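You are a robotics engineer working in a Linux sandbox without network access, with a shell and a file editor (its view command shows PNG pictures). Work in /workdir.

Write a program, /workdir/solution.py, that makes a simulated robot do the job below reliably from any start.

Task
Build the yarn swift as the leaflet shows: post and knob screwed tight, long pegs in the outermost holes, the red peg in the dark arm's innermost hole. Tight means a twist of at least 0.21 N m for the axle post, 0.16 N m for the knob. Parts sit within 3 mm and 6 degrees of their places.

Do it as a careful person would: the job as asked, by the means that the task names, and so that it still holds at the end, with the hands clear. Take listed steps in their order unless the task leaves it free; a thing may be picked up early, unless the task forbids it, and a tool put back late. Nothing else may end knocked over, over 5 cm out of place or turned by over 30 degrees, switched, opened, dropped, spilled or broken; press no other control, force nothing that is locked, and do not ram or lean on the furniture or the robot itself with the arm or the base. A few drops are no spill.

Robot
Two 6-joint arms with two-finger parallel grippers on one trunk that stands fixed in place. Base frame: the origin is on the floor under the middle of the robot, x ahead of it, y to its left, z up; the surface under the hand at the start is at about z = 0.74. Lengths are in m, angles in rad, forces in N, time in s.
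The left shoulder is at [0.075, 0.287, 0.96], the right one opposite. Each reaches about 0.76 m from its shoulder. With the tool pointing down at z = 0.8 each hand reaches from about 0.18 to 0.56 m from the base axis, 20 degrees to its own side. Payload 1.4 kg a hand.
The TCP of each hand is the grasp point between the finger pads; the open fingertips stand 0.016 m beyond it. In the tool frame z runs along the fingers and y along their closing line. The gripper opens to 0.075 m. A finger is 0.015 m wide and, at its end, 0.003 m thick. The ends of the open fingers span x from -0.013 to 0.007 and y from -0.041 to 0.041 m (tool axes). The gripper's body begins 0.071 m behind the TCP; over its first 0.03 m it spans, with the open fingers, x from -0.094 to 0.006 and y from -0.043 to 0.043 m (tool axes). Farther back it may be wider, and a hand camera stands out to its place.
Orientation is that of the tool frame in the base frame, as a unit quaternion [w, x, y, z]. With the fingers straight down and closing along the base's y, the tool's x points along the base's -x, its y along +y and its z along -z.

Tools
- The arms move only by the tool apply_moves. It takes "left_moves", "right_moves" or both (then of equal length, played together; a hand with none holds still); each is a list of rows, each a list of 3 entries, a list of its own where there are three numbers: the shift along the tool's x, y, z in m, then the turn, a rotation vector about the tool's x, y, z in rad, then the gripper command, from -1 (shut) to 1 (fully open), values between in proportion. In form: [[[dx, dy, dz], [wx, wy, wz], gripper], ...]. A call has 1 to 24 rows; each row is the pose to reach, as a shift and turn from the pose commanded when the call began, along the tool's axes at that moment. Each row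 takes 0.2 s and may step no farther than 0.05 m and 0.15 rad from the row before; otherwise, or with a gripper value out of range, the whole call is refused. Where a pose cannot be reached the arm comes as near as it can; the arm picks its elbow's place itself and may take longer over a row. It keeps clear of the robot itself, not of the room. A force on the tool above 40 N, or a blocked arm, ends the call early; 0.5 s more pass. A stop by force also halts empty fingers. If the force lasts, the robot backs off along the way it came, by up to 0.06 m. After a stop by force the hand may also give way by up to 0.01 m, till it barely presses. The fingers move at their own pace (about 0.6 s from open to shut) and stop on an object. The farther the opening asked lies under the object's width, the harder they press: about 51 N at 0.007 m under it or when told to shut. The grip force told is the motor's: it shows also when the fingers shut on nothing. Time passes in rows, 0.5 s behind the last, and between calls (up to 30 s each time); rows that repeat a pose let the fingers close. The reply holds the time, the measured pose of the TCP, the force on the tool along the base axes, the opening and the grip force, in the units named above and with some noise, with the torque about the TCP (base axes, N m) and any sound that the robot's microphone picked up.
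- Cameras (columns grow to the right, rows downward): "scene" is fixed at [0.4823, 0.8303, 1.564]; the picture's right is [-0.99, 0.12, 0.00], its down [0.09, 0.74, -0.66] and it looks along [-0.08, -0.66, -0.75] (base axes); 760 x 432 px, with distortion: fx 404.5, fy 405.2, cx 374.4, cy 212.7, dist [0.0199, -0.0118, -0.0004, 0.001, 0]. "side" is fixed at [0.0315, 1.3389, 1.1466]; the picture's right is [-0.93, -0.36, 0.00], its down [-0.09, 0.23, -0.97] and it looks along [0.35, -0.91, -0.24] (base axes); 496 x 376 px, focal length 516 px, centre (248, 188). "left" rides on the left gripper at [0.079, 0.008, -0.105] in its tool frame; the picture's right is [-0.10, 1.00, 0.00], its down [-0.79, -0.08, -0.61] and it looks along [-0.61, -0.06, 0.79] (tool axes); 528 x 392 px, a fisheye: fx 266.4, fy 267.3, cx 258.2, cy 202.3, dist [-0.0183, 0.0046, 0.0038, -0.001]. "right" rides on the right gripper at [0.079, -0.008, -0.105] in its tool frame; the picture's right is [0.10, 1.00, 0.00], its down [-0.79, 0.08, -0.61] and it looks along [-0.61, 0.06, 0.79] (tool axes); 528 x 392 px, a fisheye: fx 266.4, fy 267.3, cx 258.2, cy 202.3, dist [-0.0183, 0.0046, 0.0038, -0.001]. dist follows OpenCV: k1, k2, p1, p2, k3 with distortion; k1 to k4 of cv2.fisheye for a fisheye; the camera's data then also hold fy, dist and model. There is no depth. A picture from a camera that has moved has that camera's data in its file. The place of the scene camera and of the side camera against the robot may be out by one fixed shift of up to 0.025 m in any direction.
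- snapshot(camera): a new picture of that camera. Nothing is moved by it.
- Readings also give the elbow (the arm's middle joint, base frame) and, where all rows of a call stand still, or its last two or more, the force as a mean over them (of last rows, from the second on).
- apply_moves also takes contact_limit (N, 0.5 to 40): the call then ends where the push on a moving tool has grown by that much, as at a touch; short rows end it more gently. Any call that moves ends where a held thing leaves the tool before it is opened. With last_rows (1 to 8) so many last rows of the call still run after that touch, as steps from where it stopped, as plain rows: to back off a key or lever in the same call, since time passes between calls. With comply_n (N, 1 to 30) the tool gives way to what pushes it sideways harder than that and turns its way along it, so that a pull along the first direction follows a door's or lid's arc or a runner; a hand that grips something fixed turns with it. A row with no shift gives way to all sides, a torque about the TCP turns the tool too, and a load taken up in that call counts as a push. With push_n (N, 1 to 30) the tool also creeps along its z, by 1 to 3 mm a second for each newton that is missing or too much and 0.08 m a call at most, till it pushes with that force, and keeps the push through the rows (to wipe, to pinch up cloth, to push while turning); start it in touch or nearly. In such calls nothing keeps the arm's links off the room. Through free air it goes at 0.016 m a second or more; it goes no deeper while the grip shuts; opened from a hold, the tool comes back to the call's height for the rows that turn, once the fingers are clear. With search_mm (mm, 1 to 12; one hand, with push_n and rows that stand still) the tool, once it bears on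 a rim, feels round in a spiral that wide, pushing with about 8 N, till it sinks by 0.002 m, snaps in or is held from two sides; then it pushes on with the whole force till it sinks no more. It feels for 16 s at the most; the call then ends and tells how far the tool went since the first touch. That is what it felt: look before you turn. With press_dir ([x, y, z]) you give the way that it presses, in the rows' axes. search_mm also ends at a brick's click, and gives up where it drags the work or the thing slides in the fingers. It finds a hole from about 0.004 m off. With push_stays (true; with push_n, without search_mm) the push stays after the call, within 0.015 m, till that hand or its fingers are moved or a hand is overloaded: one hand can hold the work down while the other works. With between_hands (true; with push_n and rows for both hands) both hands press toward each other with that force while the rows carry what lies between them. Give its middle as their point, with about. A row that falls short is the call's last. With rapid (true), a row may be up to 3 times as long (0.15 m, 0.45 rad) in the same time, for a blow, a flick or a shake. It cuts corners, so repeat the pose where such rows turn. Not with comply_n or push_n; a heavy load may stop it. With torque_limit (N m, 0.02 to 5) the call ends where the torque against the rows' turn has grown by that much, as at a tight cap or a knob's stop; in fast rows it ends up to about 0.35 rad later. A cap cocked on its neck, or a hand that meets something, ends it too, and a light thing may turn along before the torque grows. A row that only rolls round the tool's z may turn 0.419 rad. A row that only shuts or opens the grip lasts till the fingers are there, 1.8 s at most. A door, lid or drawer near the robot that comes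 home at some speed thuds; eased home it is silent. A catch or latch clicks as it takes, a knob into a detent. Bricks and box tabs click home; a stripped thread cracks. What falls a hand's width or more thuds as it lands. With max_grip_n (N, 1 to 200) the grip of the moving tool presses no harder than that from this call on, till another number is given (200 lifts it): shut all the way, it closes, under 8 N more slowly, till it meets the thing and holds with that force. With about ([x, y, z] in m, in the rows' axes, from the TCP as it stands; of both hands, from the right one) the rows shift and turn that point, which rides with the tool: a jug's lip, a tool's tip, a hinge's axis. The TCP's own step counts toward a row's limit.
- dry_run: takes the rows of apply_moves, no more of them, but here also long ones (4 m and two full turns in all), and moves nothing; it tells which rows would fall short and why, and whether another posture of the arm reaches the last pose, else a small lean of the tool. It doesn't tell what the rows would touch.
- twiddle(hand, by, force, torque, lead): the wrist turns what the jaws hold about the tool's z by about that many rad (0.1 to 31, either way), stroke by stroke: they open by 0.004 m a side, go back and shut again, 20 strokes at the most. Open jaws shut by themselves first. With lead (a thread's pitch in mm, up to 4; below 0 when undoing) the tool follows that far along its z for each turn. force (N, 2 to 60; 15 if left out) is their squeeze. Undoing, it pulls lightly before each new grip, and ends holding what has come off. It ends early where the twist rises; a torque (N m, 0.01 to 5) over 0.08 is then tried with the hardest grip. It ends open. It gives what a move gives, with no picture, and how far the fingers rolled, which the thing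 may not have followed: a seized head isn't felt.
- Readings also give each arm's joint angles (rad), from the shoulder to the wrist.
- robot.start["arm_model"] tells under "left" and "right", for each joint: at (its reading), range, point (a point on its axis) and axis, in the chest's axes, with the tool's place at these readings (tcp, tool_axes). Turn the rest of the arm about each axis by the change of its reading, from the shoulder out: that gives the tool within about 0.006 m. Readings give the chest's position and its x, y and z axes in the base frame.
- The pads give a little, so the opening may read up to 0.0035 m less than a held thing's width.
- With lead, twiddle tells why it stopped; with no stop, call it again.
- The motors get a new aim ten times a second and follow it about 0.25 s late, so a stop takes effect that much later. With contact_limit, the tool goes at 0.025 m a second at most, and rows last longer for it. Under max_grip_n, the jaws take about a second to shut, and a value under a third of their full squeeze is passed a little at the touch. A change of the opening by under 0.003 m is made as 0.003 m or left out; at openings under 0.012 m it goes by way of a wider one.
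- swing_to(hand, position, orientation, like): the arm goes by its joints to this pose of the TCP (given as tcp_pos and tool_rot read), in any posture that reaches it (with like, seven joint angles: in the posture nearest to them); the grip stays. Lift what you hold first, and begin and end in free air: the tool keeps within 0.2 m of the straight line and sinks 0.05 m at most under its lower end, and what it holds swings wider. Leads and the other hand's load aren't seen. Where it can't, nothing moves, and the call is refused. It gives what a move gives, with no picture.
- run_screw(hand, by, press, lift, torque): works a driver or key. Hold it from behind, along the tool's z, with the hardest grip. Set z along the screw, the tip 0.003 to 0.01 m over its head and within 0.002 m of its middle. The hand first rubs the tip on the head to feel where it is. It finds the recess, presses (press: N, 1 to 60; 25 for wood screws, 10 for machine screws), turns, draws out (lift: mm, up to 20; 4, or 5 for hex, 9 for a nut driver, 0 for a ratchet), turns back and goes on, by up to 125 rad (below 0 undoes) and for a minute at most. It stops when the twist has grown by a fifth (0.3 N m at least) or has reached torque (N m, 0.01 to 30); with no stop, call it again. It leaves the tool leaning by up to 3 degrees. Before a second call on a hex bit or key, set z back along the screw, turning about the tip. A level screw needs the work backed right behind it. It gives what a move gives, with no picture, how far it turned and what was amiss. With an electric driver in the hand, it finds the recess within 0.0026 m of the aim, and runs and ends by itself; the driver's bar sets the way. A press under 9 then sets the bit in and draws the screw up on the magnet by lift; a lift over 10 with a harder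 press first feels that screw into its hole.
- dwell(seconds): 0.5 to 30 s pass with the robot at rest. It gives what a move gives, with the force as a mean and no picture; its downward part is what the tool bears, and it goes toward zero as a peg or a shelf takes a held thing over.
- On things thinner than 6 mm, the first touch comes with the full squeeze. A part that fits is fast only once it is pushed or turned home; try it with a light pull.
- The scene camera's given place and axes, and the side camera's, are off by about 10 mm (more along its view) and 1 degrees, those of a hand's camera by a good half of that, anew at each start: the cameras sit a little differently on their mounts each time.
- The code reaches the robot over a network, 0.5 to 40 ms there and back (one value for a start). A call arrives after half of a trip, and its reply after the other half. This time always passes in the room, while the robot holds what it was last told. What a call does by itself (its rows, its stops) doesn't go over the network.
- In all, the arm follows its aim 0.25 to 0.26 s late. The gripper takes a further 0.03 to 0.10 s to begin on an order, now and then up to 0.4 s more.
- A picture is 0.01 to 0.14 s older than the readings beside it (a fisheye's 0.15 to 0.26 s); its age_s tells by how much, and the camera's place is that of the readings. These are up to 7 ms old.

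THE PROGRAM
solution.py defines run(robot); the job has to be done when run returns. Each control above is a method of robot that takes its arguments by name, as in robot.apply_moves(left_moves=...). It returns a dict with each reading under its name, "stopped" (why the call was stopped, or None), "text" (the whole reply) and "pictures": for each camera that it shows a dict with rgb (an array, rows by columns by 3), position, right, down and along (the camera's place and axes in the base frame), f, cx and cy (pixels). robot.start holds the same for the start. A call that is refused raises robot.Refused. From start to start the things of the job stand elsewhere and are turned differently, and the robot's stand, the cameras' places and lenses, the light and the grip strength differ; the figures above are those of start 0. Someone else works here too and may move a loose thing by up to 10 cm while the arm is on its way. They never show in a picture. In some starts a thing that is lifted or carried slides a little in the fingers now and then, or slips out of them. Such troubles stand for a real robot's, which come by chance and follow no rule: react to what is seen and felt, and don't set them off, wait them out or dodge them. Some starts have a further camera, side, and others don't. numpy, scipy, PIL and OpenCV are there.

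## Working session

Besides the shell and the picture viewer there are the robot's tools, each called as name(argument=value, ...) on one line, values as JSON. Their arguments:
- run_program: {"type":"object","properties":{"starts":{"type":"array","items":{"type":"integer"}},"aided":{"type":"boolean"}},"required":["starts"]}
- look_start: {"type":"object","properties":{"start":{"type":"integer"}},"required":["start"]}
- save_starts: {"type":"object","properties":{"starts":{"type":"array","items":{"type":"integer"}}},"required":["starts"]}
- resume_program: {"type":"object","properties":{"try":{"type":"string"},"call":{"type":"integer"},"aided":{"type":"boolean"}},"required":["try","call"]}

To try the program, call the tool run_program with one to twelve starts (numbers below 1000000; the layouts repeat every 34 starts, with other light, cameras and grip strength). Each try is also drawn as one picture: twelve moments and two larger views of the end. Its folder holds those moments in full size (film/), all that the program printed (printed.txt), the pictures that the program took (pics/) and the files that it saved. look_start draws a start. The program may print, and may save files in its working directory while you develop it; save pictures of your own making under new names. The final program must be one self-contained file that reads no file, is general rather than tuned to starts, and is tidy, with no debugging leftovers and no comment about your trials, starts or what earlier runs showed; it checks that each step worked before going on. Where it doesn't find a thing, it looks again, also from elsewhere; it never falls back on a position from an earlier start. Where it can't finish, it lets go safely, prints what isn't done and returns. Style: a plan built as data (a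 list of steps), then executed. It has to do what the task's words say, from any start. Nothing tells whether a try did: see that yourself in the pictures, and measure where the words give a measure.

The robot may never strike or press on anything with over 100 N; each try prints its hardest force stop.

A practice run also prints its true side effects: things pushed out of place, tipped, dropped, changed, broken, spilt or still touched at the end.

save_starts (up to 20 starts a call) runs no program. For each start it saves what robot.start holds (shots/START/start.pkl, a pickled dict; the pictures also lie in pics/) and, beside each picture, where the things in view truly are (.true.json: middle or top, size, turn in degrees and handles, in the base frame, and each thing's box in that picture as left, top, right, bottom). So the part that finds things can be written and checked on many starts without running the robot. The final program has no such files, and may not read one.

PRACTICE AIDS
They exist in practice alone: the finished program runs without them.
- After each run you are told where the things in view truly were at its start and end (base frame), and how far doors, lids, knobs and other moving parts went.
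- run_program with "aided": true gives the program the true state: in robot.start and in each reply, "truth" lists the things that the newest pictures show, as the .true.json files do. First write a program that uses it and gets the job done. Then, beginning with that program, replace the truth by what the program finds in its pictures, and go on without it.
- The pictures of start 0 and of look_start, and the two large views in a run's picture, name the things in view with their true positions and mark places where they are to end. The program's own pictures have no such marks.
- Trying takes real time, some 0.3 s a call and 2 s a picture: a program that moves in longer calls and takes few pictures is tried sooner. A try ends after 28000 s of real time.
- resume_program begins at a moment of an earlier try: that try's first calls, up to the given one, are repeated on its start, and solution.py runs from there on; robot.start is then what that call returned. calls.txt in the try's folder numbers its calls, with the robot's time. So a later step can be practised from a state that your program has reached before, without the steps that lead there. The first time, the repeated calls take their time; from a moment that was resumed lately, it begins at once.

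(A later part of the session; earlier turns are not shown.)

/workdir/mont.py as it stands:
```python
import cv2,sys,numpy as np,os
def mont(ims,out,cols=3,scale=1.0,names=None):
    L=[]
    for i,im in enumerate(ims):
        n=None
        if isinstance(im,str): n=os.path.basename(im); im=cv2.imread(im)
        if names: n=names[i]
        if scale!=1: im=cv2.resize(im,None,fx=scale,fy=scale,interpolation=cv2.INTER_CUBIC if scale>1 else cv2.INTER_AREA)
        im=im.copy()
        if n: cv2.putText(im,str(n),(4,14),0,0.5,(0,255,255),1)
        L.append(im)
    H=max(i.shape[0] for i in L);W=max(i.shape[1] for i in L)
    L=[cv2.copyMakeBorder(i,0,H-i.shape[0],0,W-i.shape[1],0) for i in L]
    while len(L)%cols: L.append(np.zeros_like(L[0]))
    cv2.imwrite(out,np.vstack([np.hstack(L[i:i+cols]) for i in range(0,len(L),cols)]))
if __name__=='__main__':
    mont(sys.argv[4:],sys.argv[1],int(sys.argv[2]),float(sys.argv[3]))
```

```bash
cd /workdir; for r in 41 44 45 51; do echo == $r; grep -E "TESTDROP|TROUBLE|STOP|GAVE|drag |aside" runs/034_start$r/notes.txt | cut -c1-130 | awk '{k=$0; sub(/^\[[0-9]+\] /,"",k); if (k!=p) print; p=k}' | tail -22; done
```

```text
== 41
[96] TROUBLE screw the axle post tight : the post has moved
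[111] TESTDROP post [ 0.372 -0.092  0.775] 48.135
[113] TROUBLE screw the axle post tight : drop post
[259] TESTDROP washer 1 [ 0.525 -0.131  0.827] 12.282
[261] TROUBLE put the first washer on : drop washer 1
[414] TESTDROP washer 2 [0.413 0.034 0.854] 0.684
[416] TROUBLE put the second washer on : drop washer 2
[428] TROUBLE put the second washer on : the fingers missed the washer 2
[624] TESTDROP long peg 1 [ 0.349 -0.141  0.864] 1.112
[626] TROUBLE press long peg 1 into an outermost hole : drop long peg 1
[659] TROUBLE press long peg 1 into an outermost hole : the long peg 1 isn't to be seen
[759] TROUBLE press long peg 1 into an outermost hole : the long peg 1 has moved
[763] TROUBLE press long peg 1 into an outermost hole : no hand can take the long peg 1 there
GAVE UP press long peg 1 into an outermost hole
== 44
[42] TESTDROP base [0.382 0.17  0.806] 0.169
[44] TROUBLE set out the base : drop base
[317] TESTDROP washer 2 [ 0.526 -0.147  0.773] 4.267
[319] TROUBLE put the second washer on : drop washer 2
[387] TESTDROP knob [0.421 0.09  0.867] 1.827
[389] TROUBLE screw the knob tight : drop knob
[393] drag knob left [ 0.001 -0.001  0.037] 3.142 [-0.023 -0.039  0.   ] False
[697] TESTDROP long peg 4 [ 0.409 -0.145  0.858] 0.806
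[699] TROUBLE press long peg 4 into an outermost hole : drop long peg 4
[734] TROUBLE press long peg 4 into an outermost hole : the long peg 4 isn't to be seen
[741] TROUBLE press long peg 4 into an outermost hole : the long peg 4 has moved
[802] TROUBLE press long peg 4 into an outermost hole : the long peg 4 isn't in its seat
[811] TROUBLE press long peg 4 into an outermost hole : the long peg 4 has moved
[830] TROUBLE press long peg 4 into an outermost hole : the fingers missed the long peg 4
== 45
[41] TESTDROP light arm [0.35  0.47  0.774] 0.722
[43] TROUBLE set out the base : drop light arm
[92] TESTDROP foot [0.455 0.135 0.816] 4.008
[94] TROUBLE cross the foot over the base : drop foot
[191] TROUBLE cross the foot over the base : the foot doesn't go in
GAVE UP cross the foot over the base
== 51
[40] TESTDROP base [0.363 0.321 0.772] 0.517
[42] TROUBLE set out the base : drop base
[117] TESTDROP post [0.401 0.138 0.796] 0.664
[119] TROUBLE screw the axle post tight : drop post
[155] TROUBLE screw the axle post tight : the post isn't to be seen
[295] aside knob
[342] TROUBLE screw the axle post tight : the post isn't to be seen
GAVE UP screw the axle post tight
```

```bash
cd /workdir; cat tr.py; python3 tr.py 034_start35 'axle post'; echo; python3 tr.py 034_start37 knob; echo; python3 tr.py 034_start38 'light arm' | head -8; echo; python3 tr.py 034_start45 'cross foot' | head -8; echo; grep -A8 "TESTDROP long" runs/034_start44/notes.txt | cut -c1-150; sed -n '/^\[734\]/,$p' runs/034_start44/notes.txt | grep -v "press \|held" | cut -c1-150 | head -30
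```

```text
import sys,pickle,numpy as np
run,name=sys.argv[1:3]; L=pickle.load(open(f'/workdir/runs/{run}/log.pkl','rb')); last={}
for i,(n,k,e) in enumerate(L):
    for t in e.get('truth') or []:
        if t['name']==name:
            c=np.array(t['centre']); 
            if not last or np.linalg.norm(c-last['c'])>float(sys.argv[3] if len(sys.argv)>3 else .004): print(i,n,c,t['yaw'],t.get('tilt')); last['c']=c
0 start [ 0.642 -0.181  0.755] -123.0 90

0 start [ 0.598 -0.12   0.75 ] -30.0 0
417 apply_moves [ 0.593 -0.119  0.779] -30.0 1
419 apply_moves [ 0.43  -0.055  0.815] 24.0 6
421 apply_moves [ 0.405 -0.167  0.75 ] 99.0 180
440 apply_moves [ 0.403 -0.17   0.784] 98.0 180
442 apply_moves [ 0.281 -0.076  0.793] 128.0 180
444 apply_moves [ 0.282 -0.074  0.769] 129.0 179
445 apply_moves [ 0.279 -0.075  0.75 ] 129.0 180
458 apply_moves [ 0.279 -0.074  0.782] 129.0 179
460 apply_moves [ 0.305 -0.004  0.846] -175.0 179
461 apply_moves [0.329 0.054 0.88 ] -110.0 179
462 apply_moves [0.367 0.108 0.91 ] -44.0 180
463 apply_moves [0.392 0.156 0.899] -6.0 179
465 apply_moves [0.394 0.158 0.89 ] -5.0 179
466 apply_moves [0.394 0.156 0.878] -5.0 179
468 apply_moves [0.395 0.155 0.873] -5.0 178
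469 apply_moves [0.397 0.154 0.867] -5.0 178
470 apply_moves [0.396 0.154 0.856] -6.0 179
473 apply_moves [0.388 0.151 0.868] 131.0 179
474 apply_moves [0.383 0.149 0.863] 126.0 139
479 apply_moves [0.388 0.15  0.863] 128.0 139
481 apply_moves [0.398 0.158 0.863] -9.0 139
482 apply_moves [0.401 0.149 0.863] -96.0 140
491 apply_moves [0.386 0.149 0.863] 131.0 142
492 apply_moves [0.389 0.158 0.863] 44.0 142
501 apply_moves [0.399 0.151 0.863] -86.0 139
502 apply_moves [0.391 0.145 0.863] -173.0 138
503 apply_moves [0.388 0.144 0.866] -174.0 138
504 apply_moves [0.388 0.141 0.863] 176.0 138
511 apply_moves [0.367 0.162 0.855] 49.0 142
512 apply_moves [0.4   0.178 0.854] -35.0 143
513 apply_moves [0.399 0.163 0.866] -36.0 141
514 apply_moves [0.408 0.173 0.852] -24.0 158
515 apply_moves [0.395 0.355 0.757] -18.0 72
516 apply_moves [0.373 0.389 0.756] -45.0 90

0 start [0.475 0.559 0.75 ] -176.0 0
303 apply_moves [0.469 0.555 0.776] -176.0 2
305 apply_moves [0.479 0.505 0.919] 174.0 3
306 apply_moves [0.443 0.503 0.75 ] 169.0 0
321 apply_moves [0.437 0.499 0.779] 168.0 1
323 apply_moves [0.35  0.494 0.917] 168.0 14
324 apply_moves [0.382 0.325 0.952] 105.0 2
325 apply_moves [0.381 0.306 0.884] 99.0 1

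0 start [ 0.496 -0.085  0.752] 163.0 0
90 apply_moves [ 0.488 -0.078  0.771] 163.0 3
92 apply_moves [0.446 0.128 0.824] 142.0 7
93 apply_moves [0.411 0.072 0.769] 138.0 174
136 apply_moves [0.405 0.075 0.798] 138.0 172
138 apply_moves [0.39  0.184 0.799] 135.0 178
140 apply_moves [0.391 0.184 0.788] 135.0 178
141 apply_moves [0.397 0.18  0.783] 135.0 180

[697] TESTDROP long peg 4 [ 0.409 -0.145  0.858] 0.806
[699] TROUBLE press long peg 4 into an outermost hole : drop long peg 4
[734] TROUBLE press long peg 4 into an outermost hole : the long peg 4 isn't to be seen
[739] holes [np.float64(-6.5), np.float64(-6.4), np.float64(-2.3), np.float64(-1.3)]
[739] hop long peg 4 right [ 0.01  -0.     0.089] 2.094 [0.27  0.031 0.821]
[741] ASTRAY long peg 4 [[ 0.01 68.75]] [0.93 1.  ] [ 0.502 -0.078  0.748]
[741]    -> [ 0.407 -0.14   0.748]
[741] TROUBLE press long peg 4 into an outermost hole : the long peg 4 has moved
[745] holes [np.float64(-2.6), np.float64(-2.0), np.float64(-2.0), np.float64(-1.9)]
[739] holes [np.float64(-6.5), np.float64(-6.4), np.float64(-2.3), np.float64(-1.3)]
[739] hop long peg 4 right [ 0.01  -0.     0.089] 2.094 [0.27  0.031 0.821]
[741] ASTRAY long peg 4 [[ 0.01 68.75]] [0.93 1.  ] [ 0.502 -0.078  0.748]
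[741]    -> [ 0.407 -0.14   0.748]
[745] holes [np.float64(-2.6), np.float64(-2.0), np.float64(-2.0), np.float64(-1.9)]
[745] rotor 89.461
[745] sweep 89.461 left dark arm [ 0.113 -0.     0.019] 1.565
[758] rotor 1.76
[758] hop long peg 4 right [-0.011  0.     0.087] 1.833 [0.534 0.038 0.818]
[785] up 0.1 0.022
[800] seat long peg 4 [-0.   0.   0.  -0.1 -0.  -0. ] False [ 0.25 55.  ]
[802] seat2 long peg 4 [ 3.1  1.8 -3.8  0.4  0.6 -0. ] False
[811] ASTRAY dark arm [] [0. 0.] [0.398 0.171 0.817]
[811]    -> [0.399 0.172 0.817]
[819] ASTRAY dark arm [] [0. 0.] [0.398 0.172 0.817]
[819]    -> [0.398 0.173 0.817]
```

```bash
cd /workdir; cat km.py; ls runs/034_start35/k014* runs/034_start37/k04[23]* runs/034_start38/k03[01]* runs/034_start45/k0{09,10,11}* runs/034_start44/k07[0345]* | tr '\n' ' ' | sed 's#runs/034_start##g'
```

```text
import cv2,sys,glob
from mont import mont
run=sys.argv[1]; ims=[]
for k in sys.argv[2:]:
    im=cv2.imread(f'/workdir/runs/{run}/k{int(k):04d}.jpg'); cv2.putText(im,k,(10,40),0,1.2,(0,255,255),2); ims.append(im[:660])
n=len(ims); mont(ims,'/workdir/v/a.png',min(n,2 if n<5 else 3),.9 if n<5 else .6)
35/k0140.jpg 35/k0145.jpg 35/k0149.jpg 37/k0426.jpg 37/k0429.jpg 37/k0432.jpg 37/k0434.jpg 37/k0436.jpg 38/k0304.jpg 38/k0310.jpg 38/k0313.jpg 38/k0315.jpg 38/k0317.jpg 44/k0703.jpg 44/k0705.jpg 44/k0708.jpg 44/k0730.jpg 44/k0732.jpg 44/k0734.jpg 44/k0739.jpg 44/k0741.jpg 44/k0745.jpg 44/k0748.jpg 44/k0750.jpg 44/k0758.jpg 45/k0091.jpg 45/k0097.jpg 45/k0100.jpg 45/k0102.jpg 45/k0105.jpg 45/k0107.jpg 45/k0110.jpg 45/k0112.jpg 45/k0114.jpg 45/k0117.jpg 45/k0119.jpg 
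```

```bash
cd /workdir; wc -l src/*.py; cat solution.py; cat src/i_eyes.py
```

```text
   147 src/a_geom.py
   108 src/b_arm.py
   168 src/c_shapes.py
   162 src/d_view.py
   297 src/e_world.py
   270 src/f_find.py
   148 src/g_space.py
   142 src/h_rig.py
   218 src/i_eyes.py
   225 src/j_grasps.py
    72 src/k_site.py
   172 src/l_hands.py
   288 src/m_fitting.py
   246 src/n_builder.py
    46 src/z_plan.py
  2709 total
import sys; sys.path.insert(0,'/workdir')
from x import go
def run(robot): go(robot,chance=0.4)


# ---------------------------------------------------------------- looking

# Poses at which the hands rest and from which they look over the table: x, y, heading and tilt.
RESTS = {"left": (0.25, 0.46, 0.7, 0), "right": (0.26, -0.3, 0, 0)}
LOOKOUTS = {
    "left": [(0.27, 0.3, 0, 0), (0.3, 0.12, -1.6, 0), (0.42, 0.1, -0.55, 0.4), (0.46, 0.3, 0, 0.6),
             (0.42, 0.5, 0.5, 0.4), (0.3, 0.46, 1.5, 0), (0.4, 0.34, -1, 0.25)],
    "right": [(0.27, -0.28, 0, 0), (0.3, -0.12, 1.6, 0), (0.42, -0.1, 0.55, 0.4), (0.46, -0.26, 0, 0.6),
              (0.36, -0.22, -0.9, 0.2)],
}
CREEP = spread(0.5, 0.6)
SLIP = spread((5, 0.5, 5), (1, 8, 1))
JOSTLED = spread((1, 1, 0), (0, 0, 0.7))
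NUDGED = spread((5, 5, 0), (0, 0, 4))
ROTOR_BUMPED = spread(0, (0.2, 0.2, 3))


def lookout(x, y, yaw, tilt):
    return frame((x, y, 1.0), tool_axes(yaw, tilt))


class Eyes(Rig):
    """Finds the parts and keeps track of them."""

    def __init__(self, robot):
        super().__init__(robot)
        self.sought = []
        for arm in self.arms:
            arm.table_tone = table_tone(robot.start["pictures"][arm.name])

    def rest(self, arm):
        pose = lookout(*RESTS[arm.name])
        if norm(offset(arm.pose, pose)) > 0.2 or norm(arm.pose[:3, 3] - pose[:3, 3]) > 0.03:
            self.go(arm, pose)

    def space(self, *without):
        """For planning: what is in the way of a hand while the other one rests."""
        postures = [(arm, arm.joints_for(lookout(*RESTS[arm.name]))[0]) for arm in self.arms]
        return Space(self.room, self.obstacles(*without), postures)

    def missing(self):
        return [part for part in self.parts.values() if part.root.state is None]

    def family(self, bearer):
        return [part for part in self.world.known() if part.rides_on(bearer)]

    def find_beneath(self, views, part):
        """Looks for a part in the seat over which it was last seen."""
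        for seat in [SEATS[part.name]] if part.name in SEATS else PEG_SEATS if part.name in IN_HOLDER else ():
            parent = self.parts[seat.parent]
            if parent.root.state is not None and part.last_seen[2, 3] > TABLE + 0.004:
                last = inv(parent.pose @ seat.local) @ part.last_seen
                if norm(last[:2, 3]) < 0.012:
                    local = seat.local @ frame(axes=spins(2, heading(last)))
                    return find_in_seat(self.world, views, part, parent, local, strung(0, seat.depth, 0.005))
        return False

    def find_missing(self, views):
        for part in self.parts.values():
            if part.state is None and (part.name not in IN_HOLDER or self.parts["holder"].state is not None):
                found = self.find_beneath(views, part) or find(self.world, self.room, views, part)
                if not found and len(views) > 2 and part.last_seen[2, 3] > TABLE + 0.004:
                    find_fallen(self.world, views, part)
        self.take(self.reply)

    def survey(self):
        """Takes pictures from all lookouts and makes sense of them."""
        views = []
        for arm in self.arms[::-1]:
            self.rest(arm)
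        for arm in self.arms:
            for pose in LOOKOUTS[arm.name]:
                self.go(arm, lookout(*pose))
                views.append(view := self.picture(arm))
                self.world.fit(view, [arm])
                view.mask_robot()
            self.rest(arm)
        self.take_in(views)

    def take_in(self, views):
        """Calibrates both arms, in ever other orders until the pictures agree; maps the table; finds all parts."""
        world, unknown = self.world, self.world.remember()
        by_arm = [[view for view in views if view.arm is arm] for arm in self.arms]
        for attempt in range(12):
            calibrate(world, self.room, sum(by_arm, []))
            self.refit(views)
            by_arm.sort(key=lambda own: -agreement(world, own))
            bars_missed = sum(not part.shape.round for part in self.missing())
            self.note("agreement", [round(agreement(world, own), 2) for own in by_arm], bars_missed)
            if agreement(world, by_arm[1]) - 0.05 * bars_missed > 0.8 - 0.005 * attempt:
                break
            world.recall(unknown)
            for own in by_arm:
                world.random.shuffle(own)
        else:
            raise Trouble("the pictures don't agree")
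        for view in views:
            world.revisit(view)
            self.room.add(view)
        self.room.map_edges(world.known())
        for part in self.parts.values():
            world.forget(part)
        self.find_missing(views)
        self.refit(views)
        self.room.map_edges(world.known())

    def look_from_afar(self, spot):
        """Yields pictures from all lookouts, those near a spot first; never twice from one place."""
        stations = [(arm, lookout(*pose)) for arm in self.arms for pose in LOOKOUTS[arm.name]]
        stations.sort(key=lambda station: norm(apply(station[1], (-0.18, 0, 0.24)) - spot))
        for arm, pose in stations:
            with suppress(Trouble):
                self.rest(self.world.other(arm))
                self.go(arm, nudge(pose, self.world.random.uniform(-1, 1, 6) * spread((20, 30, 0), (0, 0, 8))))
                yield self.look(arm)

    def locate(self, *needed):
        """Looks for the parts that are needed or have newly gone missing."""
        def wanted():
            return [part for part in self.missing() if part in needed or part not in self.sought]

        views = []
        for view in self.look_from_afar(wanted()[0].root.last_seen[:3, 3]) if wanted() else ():
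            views.append(view)
            self.find_missing(views)
            if not wanted():
                break
        self.sought = self.missing()
        for part in wanted():
            raise Trouble(f"the {part.name} isn't to be seen")

    def refit(self, views):
        for view in views:
            self.world.revisit(view)
            self.world.fit(view, self.world.known())
        self.take(self.reply)

    def verdict(self, view, part):
        """Whether a picture shows a part where it is thought to be; None if it can't tell."""
        share, length = self.world.support(view, [part]).get(part, (0, 0))
        table, in_view = coverage(view, part, BLUE)
        if length < (14 if part.shape.round else 45):
            return None
        if share < 0.35 or table > 0.3 and in_view > 0.3 and share < 0.6:
            return False
        return True if share > 0.5 else None

    def look(self, arm):
        """Corrects the belief by a new picture, and finds again what has moved."""
        world, view, held = self.world, self.picture(arm), self.world.held_by(arm)
        if held:
            if not self.grips(arm, held):
                raise Trouble(f"the {held.name} has slipped out")
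            world.loosen(held, CREEP)
        parts, before = [part for part in world.known() if part.root.parent in (None, arm)], world.remember()
        world.fit(view, parts)
        doubted = [part.mover for part in parts
                   if (part is part.mover or not part.shape.round) and self.verdict(view, part) is False]
        astray = [part for part in parts if part in doubted]
        if astray:
            world.recall(before)
            world.fit(view, [part for part in parts if part.mover not in astray])
        for mover in astray:
            if mover.root.state is not None:
                self.follow_up(view, mover)
        if held:
            held.in_doubt = held in astray and self.verdict(view, held) is False
        return view

    def follow_up(self, view, mover):
        """Tries poses near by for a part that doesn't show as expected; forgets it if it is gone."""
        world, parts = self.world, [part for part in self.world.known() if part.mover is mover]
        believed, bare = world.remember(), coverage(view, mover, BLUE)[0] > 0.3

        def edges():
            return sum(evidence(world, view, part) for part in parts)

        def colours():
            return sum(colour_at(view, part.shape.colour, apply(part.pose, part.shape.balls[:, :3])).sum()
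                       for part in parts)

        def best_of(moves, measure):
            def measured(local):
                with world.supposing(mover, local):
                    return measure()
            return max(mover.local @ moves, key=measured)

        def fit_from(local, doubt):
            mover.state = local
            world.loosen(mover, doubt)
            world.fit(view, parts)

        if mover is not mover.root:
            starts, doubt = [best_of(frame(axes=spins(2, DEG * outward(3, 20))), colours)], ROTOR_BUMPED
        elif mover.parent:
            down = -mover.parent.pose[2, :3] * [1, 0, 1]
            starts, doubt = shifted(mover.local, np.outer(np.arange(5) * 0.007, down)), SLIP
        else:
            starts, doubt = [mover.local], NUDGED
        outcomes = [(edges() + 4, believed)]
        world.fit(view, parts)
        outcomes.append((edges() + 4, world.remember()))
        for start in starts:
            world.recall(believed)
            fit_from(start, doubt)
            if mover is mover.root and not mover.shape.round:
                fit_from(best_of(frame(np.outer(outward(1.5 * MM, 20), X)), edges), JOSTLED)
            outcomes.append((edges(), world.remember()))
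        world.recall(best := max(outcomes, key=by_score)[1])
        if mover.parent is None and not (verdict := self.verdict(view, mover)):
            world.recall(believed)
            world.forget(mover)
            if verdict is False and mover.shape.round:
                find(world, self.room, [view], mover)
            elif not bare:
                world.recall(best)
```

```bash
cd /workdir; cat src/c_shapes.py src/e_world.py
```

```text
# ---------------------------------------------------------------- the parts' shapes

EDGE_SPACING = 3 * MM
# Colours against the table's: log blue/red, log green/red and log brightness.
Colour = namedtuple("Colour", "mean spread")
WOOD = Colour((-1.03, -0.44, -0.02), (0.13, 0.08, 0.45))
WALNUT = Colour((-0.8, -0.44, -0.45), (0.13, 0.08, 0.3))
BEECH = Colour((-0.89, -0.38, 0.15), (0.12, 0.07, 0.4))
MAPLE = Colour((-0.69, -0.28, 0.42), (0.1, 0.06, 0.35))
WHITE = Colour((-0.42, -0.19, 0.55), (0.1, 0.07, 0.3))
BLACK = Colour((-0.3, -0.15, -0.9), (0.14, 0.1, 0.4))
RED = Colour((-1.55, -1.28, -0.65), (0.35, 0.3, 0.5))
BLUE = Colour((0, 0, -0.1), (0.12, 0.08, 0.5))
LYING = spins(1, PI / 2)
# A way to rest on the table: the pose over the middle of the footprint, the footprint's length
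# (0 for a round one) and width, and two heights between which the part fills it.
Stance = namedtuple("Stance", "pose length width heights")


class Shape:
    """Edges to look for and solids to avoid. The origin is the middle of the underside."""

    def __init__(self, colour):
        self.colour = colour
        self.edges, self.flanks, self.heads, self.solids, self.balls = [], [], [], [], []

    def line(self, start, end, face, other_face):
        count = max(2, int(norm(end - start) / EDGE_SPACING))
        for share in (np.arange(count) + 0.5) / count:
            self.edges.append([start + share * (end - start), unit(end - start), face, other_face])

    def ring(self, centre, radius, face, is_hole=False):
        count = max(10, int(2 * PI * radius / EDGE_SPACING))
        for turn in spins(2, np.arange(count) * 2 * PI / count):
            self.edges.append([centre + radius * turn[:, 0], turn[:, 1], face,
                               face if is_hole else turn[:, 0]])

    def finish(self):
        self.edges, self.solids, self.balls = map(np.array, (self.edges, self.solids, self.balls))
        top = (self.solids[:, 2] + self.solids[:, 5]).max()
        sides = (np.abs(self.solids[:, :2]) + self.solids[:, 3:5]).max(0)
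        self.bounds = np.r_[0, 0, top / 2, sides, top / 2, 0]

    def width_at(self, grasp):
        height = apply(grasp, 0.01 * Z)[2]
        return next((2 * radius for radius, low, high in self.flanks if low <= height <= high), self.width)

    def seen_from(self, eye):
        """Points on the edges that face the eye, their ways, outer sides and outline flags."""
        points, ways, face, other_face = self.edges.transpose(1, 0, 2)
        first, second = (((eye - points) * n).sum(1) > 0 for n in (face, other_face))
        kept = first | second
        found = [(points[kept], ways[kept], (face + other_face)[kept], (first ^ second)[kept])]
        for radius, low, high in self.flanks:
            if radius < norm(eye[:2]):
                heights = strung(low * Z, high * Z, EDGE_SPACING)[1:-1]
                for sign in (1, -1):
                    angle = math.atan2(eye[1], eye[0]) + sign * math.acos(radius / norm(eye[:2]))
                    out = spins(2, angle)[:, 0] + 0 * heights
                    found.append((heights + radius * out, Z + 0 * out, out,
                                  np.full(len(out), radius > 4 * MM)))
        for radius, height in self.heads:
            sight = unit(eye - height * Z)
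            across, angles = unit(np.cross(Z, sight)), np.linspace(0.2, PI - 0.2, 8)[:, None]
            out = np.cos(angles) * across + np.sin(angles) * np.cross(sight, across)
            found.append((height * Z + radius * out, np.cross(sight, out), out, np.ones(8, bool)))
        return [np.concatenate(column) for column in zip(*found)]


def hidden_by(solids, eye, points, slack=0.4 * MM):
    """Which lines of sight pass through one of the solids."""
    ray = points - eye
    ray = np.where(np.abs(ray) < 1e-9, 1e-9, ray)
    hidden = np.zeros(len(points), bool)
    for solid in solids:
        start = eye - solid[:3]
        a, b = (slack - solid[3:6] - start) / ray, (solid[3:6] - slack - start) / ray
        enter, leave = np.minimum(a, b).max(1), np.maximum(a, b).min(1)
        if solid[6]:
            square, cross = (ray[:, :2] ** 2).sum(1), ray[:, :2] @ start[:2]
            root = np.sqrt(np.maximum(
                0, cross ** 2 - square * (start[:2] @ start[:2] - (solid[6] - slack) ** 2)))
            enter = np.maximum(enter, (-cross - root) / square)
            leave = np.minimum(leave, (-cross + root) / square)
        hidden |= (enter < leave) & (enter < 1) & (leave > 0)
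    return hidden


class Bar(Shape):
    """A bar along x with a half-lap notch in its top (1), its underside (-1) or neither."""
    round = False

    def __init__(self, colour, length, width, height, notch=0, holes=(), stud=0.0):
        super().__init__(colour)
        self.length, self.width, self.height = length, width, height
        end, side, middle = length / 2, width / 2, height / 2
        cut = [(side, height), (side, middle), (-side, middle), (-side, height)] if notch else []
        profile = [(-end, 0), (end, 0), (end, height)] + cut + [(-end, height)]
        if notch < 0:
            profile = [(-x, height - z) for x, z in profile]
        corners = np.array([(x, 0, z) for x, z in profile])
        faces = unit(np.cross(Y, np.roll(corners, -1, 0) - corners))
        for i, corner in enumerate(corners):
            self.line(corner - side * Y, corner + side * Y, faces[i - 1], faces[i])
            for way in (Y, -Y):
                self.line(corners[i - 1] + side * way, corner + side * way, faces[i - 1], way)
        for x, radius in holes:
            self.ring(x * X + (middle if notch > 0 and x == 0 else height) * Z, radius, Z, True)
        self.solids = [(0, 0, middle, end, side, middle, 0)]
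        if notch:
            self.solids = [(sign * (end + side) / 2, 0, middle, (end - side) / 2, side, middle, 0)
                           for sign in (1, -1)]
            self.solids.append((0, 0, middle - notch * middle / 2, end, side, middle / 2, 0))
        if stud:
            self.solids.append((0, 0, stud / 2, 4 * MM, 4 * MM, stud / 2, 4 * MM))
        for y in (side - middle, middle - side):
            self.balls += [(x, y, middle, middle) for x in strung([middle - end], [end - middle], 0.02)[:, 0]]
        self.stances = [Stance(frame(), length, width, (2 * MM, height - 2 * MM))]
        self.finish()


class Turned(Shape):
    """A part that is round about z: sections of radius, lower and upper end; a ball as head."""
    round = True

    def __init__(self, colour, sections, hole=0.0, head=0.0):
        super().__init__(colour)
        self.height = sections[-1][2] + 2 * head
        for radius, low, high in sections:
            self.flanks.append((radius, low, high))
            self.solids.append((0, 0, (low + high) / 2, radius, radius, (high - low) / 2, radius))
            if radius > 4 * MM and colour is not BLACK:
                self.ring(low * Z, radius, -Z)
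            if radius > 4 * MM and not head:
                self.ring(high * Z, radius, Z)
            size = min(radius, (high - low) / 2)
            rim = spins(2, np.arange(8 if size < radius else 1) * PI / 4)[..., 0] * (radius - size)
            for height in np.unique(strung([low + size], [high - size], 0.012)):
                self.balls += [(x, y, height, size) for x, y, _ in rim]
        if hole:
            self.ring(self.height * Z, hole, Z, True)
        if head:
            self.heads.append((head, self.height - head))
            self.balls.append((0, 0, self.height - head, head))
            self.solids.append((0, 0, self.height - head) + (0.75 * head,) * 4)
        radius, low, high = max(sections)
        self.width, self.body = 2 * radius, (low, high)
        self.stances = [Stance(frame(), 0, self.width, (low + MM, high - MM))] * (low == 0)
        if self.height > self.width:
            self.stances.append(Stance(frame((-(low + high) / 2, 0, radius), LYING), high - low,
                                       self.width, (0.6 * radius, 1.4 * radius)))
        self.finish()


OUTER_HOLE, INNER_HOLE = 0.19, 0.075
ARM_HOLES = [(0, 4.5 * MM)] + [(sign * x, 5 * MM) for sign in (1, -1) for x in (OUTER_HOLE, 0.16, 0.13)]
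BASE = Bar(WOOD, 0.3, 0.04, 0.024, 1, stud=0.036)
FOOT = Bar(WOOD, 0.3, 0.04, 0.024, -1, [(0, 4.5 * MM)])
DARK_ARM = Bar(WALNUT, 0.42, 0.032, 0.02, 1, ARM_HOLES)
LIGHT_ARM = Bar(MAPLE, 0.42, 0.032, 0.02, -1, ARM_HOLES)
HOLDER = Bar(BEECH, 0.27, 0.05, 0.022)
WASHER = Turned(WHITE, [(0.02, 0, 0.008)], 4.5 * MM)
KNOB = Turned(BLACK, [(0.0167, 0, 0.02)], 4 * MM)
POST = Turned(WOOD, [(0.015, 0, 0.045), (0.004, 0.045, 0.082), (0.003, 0.082, 0.0945)])
LONG_PEG = Turned(WOOD, [(0.0045, 0, 0.017), (0.008, 0.017, 0.102)], head=0.0075)
RED_PEG = Turned(RED, [(0.0045, 0, 0.017), (0.008, 0.017, 0.052)], head=0.0075)


# ---------------------------------------------------------------- what is believed to be where

def spread(shift, turn):
    """Six standard deviations from those of the shift in mm and the turn in degrees."""
    return np.r_[np.broadcast_to(shift, 3) * MM, np.broadcast_to(turn, 3) * DEG]


ANYWHERE = spread(30, 20)
ON_TABLE = spread((np.inf, np.inf, 0.1), (0.05, 0.05, np.inf))
# What all edges of a part in one picture may be off by together.
PICTURE_BIAS = np.diag(spread(0.15, 0.06) ** 2)


class Arm:
    """An arm's readings, and the errors that lie between them and its true pose."""
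    # Rows: stand (shift, turn); then by joint: zero, give under torque, backlash, passing slack.
    USUAL = np.array([spread(0, (0, -0.75, 0)), np.zeros(6), DEG * np.array([0, 0.06, 0.05, 0.4, 0.7, 0]),
                      DEG * np.array([-0.11, -0.03, -0.03, 0, 0, 0]), np.zeros(6)])
    DOUBT = np.array([spread(10, 0.35), spread(6, 2.8), DEG * np.array([0, 0.03, 0.04, 0.3, 0.4, 0]),
                      spread(0.8, 0.04), spread(1.2, 0.13)])

    def __init__(self, name):
        self.name, self.side = name, SIDES[name]
        self.parent, self.state = None, self.USUAL
        self.joints, self.drift = None, np.zeros(6)
        self.gap, self.table_tone, self.camera = FULL_GAP, None, None

    def correct(self, step):
        self.state = self.state + step.reshape(5, 6)

    def stand(self):
        pivot = frame((0.06, 0.3 * self.side, 0.9))
        return nudge(pivot, self.state[0]) @ inv(pivot)

    def true_joints(self, joints):
        _, zero, give, backlash, slack = self.state
        return joints + zero + give * gravity_torques(self.side, joints) + backlash * self.drift + slack

    def tool_at(self, joints):
        return self.stand() @ forward(self.side, self.true_joints(joints))[0]

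    def joints_for(self, tools):
        """Joint readings that put the true tool at these frames, and the stretch it takes."""
        joints, stretch = backward(self.side, inv(self.stand()) @ tools)
        return 2 * joints - self.true_joints(joints), stretch

    def bearing_down(self, tools, force):
        """The poses to aim at so that the soft joints press straight down at these frames."""
        joints = self.joints_for(tools)[0]
        frames, points, ways = forward(self.side, joints)
        torques = (ways * np.cross(frames[..., None, :3, 3] - points, -force * Z)).sum(-1)
        return self.tool_at(joints + torques / JOINT_STIFFNESS)

    def give_under(self, force):
        """How far a force shifts the tool beyond what the joints' readings tell."""
        slopes = joint_jacobian(self.side, self.joints)[:3]
        return slopes @ (self.USUAL[2] * (force @ slopes))

    @property
    def pose(self):
        return self.tool_at(self.joints)

    def jacobian(self, size):
        by_joint = joint_jacobian(self.side, self.true_joints(self.joints))
        matrix = np.zeros((6, size))
        matrix[:, self.span] = np.hstack([
            carry((0.06, 0.3 * self.side, 0.9), self.pose[:3, 3]), by_joint,
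            by_joint * gravity_torques(self.side, self.joints), by_joint * self.drift, by_joint])
        return matrix

    def balls(self, joints=None, gap=None):
        """Balls that fill the hand and then the links, for one posture or many."""
        joints = self.joints if joints is None else joints
        tools, points, _ = forward(self.side, self.true_joints(joints))
        hand = hand_balls(self.gap if gap is None else gap)
        centres = np.concatenate([apply(tools, hand[:, :3]), along_links(points, LINK_BALLS)], -2)
        radii = np.r_[hand[:, 3], [radius for _, _, radius in LINK_BALLS]]
        return np.concatenate([apply(self.stand(), centres), 0 * centres[..., :1] + radii[:, None]], -1)


class Body:
    """A part or a camera. Its state is its pose in its parent: an arm, a part or the room."""

    def __init__(self, name, shape=None, parent=None, local=None):
        self.name, self.shape, self.parent, self.state = name, shape, parent, local
        self.last_seen, self.grasp, self.in_doubt = frame((0.45, 0, TABLE)), None, False

    @property
    def local(self):
        return self.state

    @property
    def pose(self):
        if self.state is None:
            raise Trouble(f"the {self.name} has moved")
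        return self.parent.pose @ self.state if self.parent else self.state

    @property
    def root(self):
        return self.parent.root if isinstance(self.parent, Body) and self.parent.shape else self

    @property
    def mover(self):
        """The part with which this one moves: its root, or the dark arm that turns on the post."""
        return self if self.root is self or self.shape is DARK_ARM else self.parent.mover

    def rides_on(self, other):
        return self is other or self.root is not self and self.parent.rides_on(other)

    def correct(self, step):
        if self.state is not None:
            self.state = nudge(self.state, step)

    def jacobian(self, size):
        matrix = np.zeros((6, size))
        matrix[:, self.span] = np.eye(6)
        if self.parent is None:
            return matrix
        outer = self.parent.pose
        return both(outer) @ matrix + carry(outer[:3, 3], apply(outer, self.state[:3, 3])) @ self.parent.jacobian(size)


class World:
    """A Kalman filter over both arms, their cameras and all parts."""

    def __init__(self, shapes):
        self.arms = {name: Arm(name) for name in SIDES}
        self.parts = {name: Body(name, shape) for name, shape in shapes.items()}
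        self.members, self.cov, self.random = [], np.zeros((0, 0)), np.random.default_rng(0)
        for arm in self.arms.values():
            arm.camera = Body("camera", parent=arm, local=MOUNTS[arm.side])
            self.enrol(arm, Arm.DOUBT.ravel())
            self.enrol(arm.camera, spread((4, 4, 5.5), 0.4))
        for part in self.parts.values():
            self.enrol(part, ANYWHERE)

    def enrol(self, member, doubt):
        member.span = slice(len(self.cov), len(self.cov) + len(doubt))
        self.members.append(member)
        self.cov = linalg.block_diag(self.cov, np.diag(doubt ** 2))

    def known(self):
        return [part for part in self.parts.values() if part.root.state is not None]

    def other(self, arm):
        return next(other for other in self.arms.values() if other is not arm)

    def held_by(self, arm):
        return next((part for part in self.parts.values() if part.parent is arm), None)

    def remember(self):
        return self.cov.copy(), [(member.parent, member.state) for member in self.members]

    def recall(self, memory):
        self.cov = memory[0].copy()
        for member, (parent, state) in zip(self.members, memory[1]):
            member.parent, member.state = parent, state

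    @contextmanager
    def supposing(self, part, local):
        """For planning: the belief with a part at another pose in its parent."""
        state, part.state = part.state, local
        yield
        part.state = state

    def correct(self, step):
        for member in self.members:
            member.correct(step[member.span])

    def move_arm(self, arm, joints):
        """Takes new joint readings; the slack seen at the old ones fades with the way gone."""
        change = joints - (joints if arm.joints is None else arm.joints)
        arm.joints, arm.drift = joints, np.clip(arm.drift + change / 0.003, -1, 1)
        kept = np.exp(-np.abs(change) / 0.15 - norm(change) / 1.5 - 0.01)
        slack = np.arange(arm.span.stop - 6, arm.span.stop)
        arm.state = arm.state * np.r_[np.ones((4, 6)), [kept]]
        self.cov[slack] *= kept[:, None]
        self.cov[:, slack] *= kept
        self.cov[slack, slack] += Arm.DOUBT[4] ** 2 * (1 - kept ** 2)

    def revisit(self, view):
        """Takes an arm back, in thought, to where a picture was taken."""
        if view.arm.joints is not view.joints:
            self.move_arm(view.arm, view.joints)
            view.arm.drift = view.drift
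        view.camera = view.arm.camera.pose

    def forget(self, part):
        if part.root.state is not None:
            part.last_seen = part.pose
        part.parent = part.state = None

    def put(self, part, parent, local, doubt):
        """Forgets what was known of a part and starts from a new guess."""
        part.parent, part.state = parent, local
        self.cov[part.span] = self.cov[:, part.span] = 0
        self.loosen(part, doubt)

    def loosen(self, part, doubt):
        self.cov[part.span, part.span] += np.diag(doubt ** 2)

    def attach(self, part, parent):
        """Lets a part ride on another parent from where it is now."""
        size, pose = len(self.cov), part.pose
        change, rows = np.eye(size), part.jacobian(size)
        if parent is not None:
            rows = both(parent.pose).T @ (rows - carry(parent.pose[:3, 3], pose[:3, 3]) @ parent.jacobian(size))
            pose = inv(parent.pose) @ pose
        change[part.span] = rows
        part.parent, part.state, self.cov = parent, pose, change @ self.cov @ change.T

    def pin(self, part, local, doubt):
        """Takes it as measured that a part has this pose in its parent, where doubt is finite."""
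        used = np.isfinite(doubt)
        index = np.arange(part.span.start, part.span.stop)[used]
        gain = self.cov[:, index] @ np.linalg.inv(self.cov[np.ix_(index, index)] + np.diag(doubt[used] ** 2))
        self.correct(gain @ offset(part.local, local)[used])
        self.cov = self.cov - gain @ self.cov[index]

    def against(self, part, other):
        """Jacobian of a part's twist against another member, in the room's axes."""
        size = len(self.cov)
        return part.jacobian(size) - carry(other.pose[:3, 3], part.pose[:3, 3]) @ other.jacobian(size)

    def matches(self, view, targets, limit):
        screens = [([SHELF], frame())] + [(part.shape.solids, inv(part.pose)) for part in self.known()]
        found = {}
        for target in targets:
            link = self.against(target, view.arm.camera)
            shape, hiding = (view.fingers, []) if target is view.arm else (target.shape, screens)
            match = view.match(shape, target.pose, hiding, link @ self.cov @ link.T, limit)
            if match:
                found[target] = match, link
        return found

    def rough_fit(self, view, found):
        """Searches at random for the best step in those ways in which the doubt spans pixels."""
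        links = np.vstack([link for _, link in found.values()])
        values, vectors = np.linalg.eigh(links @ self.cov @ links.T)
        steps = self.cov @ links.T @ vectors[:, values > 1e-10] / np.sqrt(values[values > 1e-10])
        effects = [match.rows @ link @ steps / math.sqrt(len(match.rows)) for match, link in found.values()]
        _, sizes, ways = np.linalg.svd(np.vstack(effects), full_matrices=False)
        steps = steps @ ways[sizes > min(1.0, sizes[0] / 2)][:10].T
        mean, scatter = np.zeros(steps.shape[1]), 1.5 * np.eye(steps.shape[1])
        for blur in (6, 4, 3, 2):
            draws = self.random.multivariate_normal(mean, scatter, 1200)
            scores = sum(view.contrast(match, draws @ (link @ steps).T, blur) for match, link in found.values())
            best = draws[np.argsort(0.25 * (draws ** 2).sum(1) - scores)[:25]]
            mean, scatter = best[:10].mean(0), np.cov(best.T) + 0.02 * scatter
        return steps @ mean

    def fit(self, view, targets):
        """Corrects the belief by the targets' edges, searching ever closer to them."""
        total, limit, final = np.zeros(len(self.cov)), 7.0, None
        found = self.matches(view, targets, 10.0)
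        if any(np.median(match.reach) > 7 for match, _ in found.values()):
            total = self.rough_fit(view, found)
            self.correct(total)
        while found := self.matches(view, targets, limit):
            links = np.vstack([link for _, link in found.values()])
            shared, start = self.cov @ links.T, total
            for _ in range(3):
                terms = [self.weigh(match, link @ (total - start)) for match, link in found.values()]
                weight = linalg.block_diag(*[term[0] for term in terms])
                blend = np.linalg.inv(np.eye(len(links)) + weight @ links @ shared)
                total = shared @ blend @ (np.concatenate([term[1] for term in terms]) + weight @ links @ total)
            self.correct(total - start)
            final = shared @ blend @ weight @ shared.T
            if limit <= 2:
                break
            limit = max(2.0, 0.7 * max(match.reach.max() for match, _ in found.values()))
        if final is not None:
            self.cov = self.cov - (final + final.T) / 2
        view.camera = view.arm.camera.pose

    @staticmethod
    def weigh(match, twist):
        """Information in a match about the twist, and its pull, with outliers toned down."""
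        misses = match.shifts - match.rows @ twist
        scale = np.maximum(0.8, match.reach / 2.5)
        weights = match.weights * (match.strength > 0) / (1 + (misses / scale) ** 2) ** 2 / scale ** 2
        information = match.rows.T @ (match.rows * weights[:, None])
        soften = np.linalg.inv(np.eye(6) + information @ PICTURE_BIAS)
        return soften @ information, soften @ match.rows.T @ (weights * misses)

    def support(self, view, targets):
        """For the targets in view: the share of their outline that is there, and its length."""
        shares = {}
        for target, (match, _) in self.matches(view, targets, 2.0).items():
            hit = (match.strength > 0) & (np.abs(match.shifts) < 1.2)
            ways = unit(match.rows[:, :3]) * np.sqrt(match.weights * match.outline)[:, None]
            weakest = linalg.eigvalsh(ways[hit].T @ ways[hit] + 1.5 * np.eye(3), ways.T @ ways + 1.5 * np.eye(3))[0]
            length = (ways ** 2).sum()
            shares[target] = min((ways[hit] ** 2).sum() / (length + 1e-9), 1.3 * weakest), length
        return shares
```

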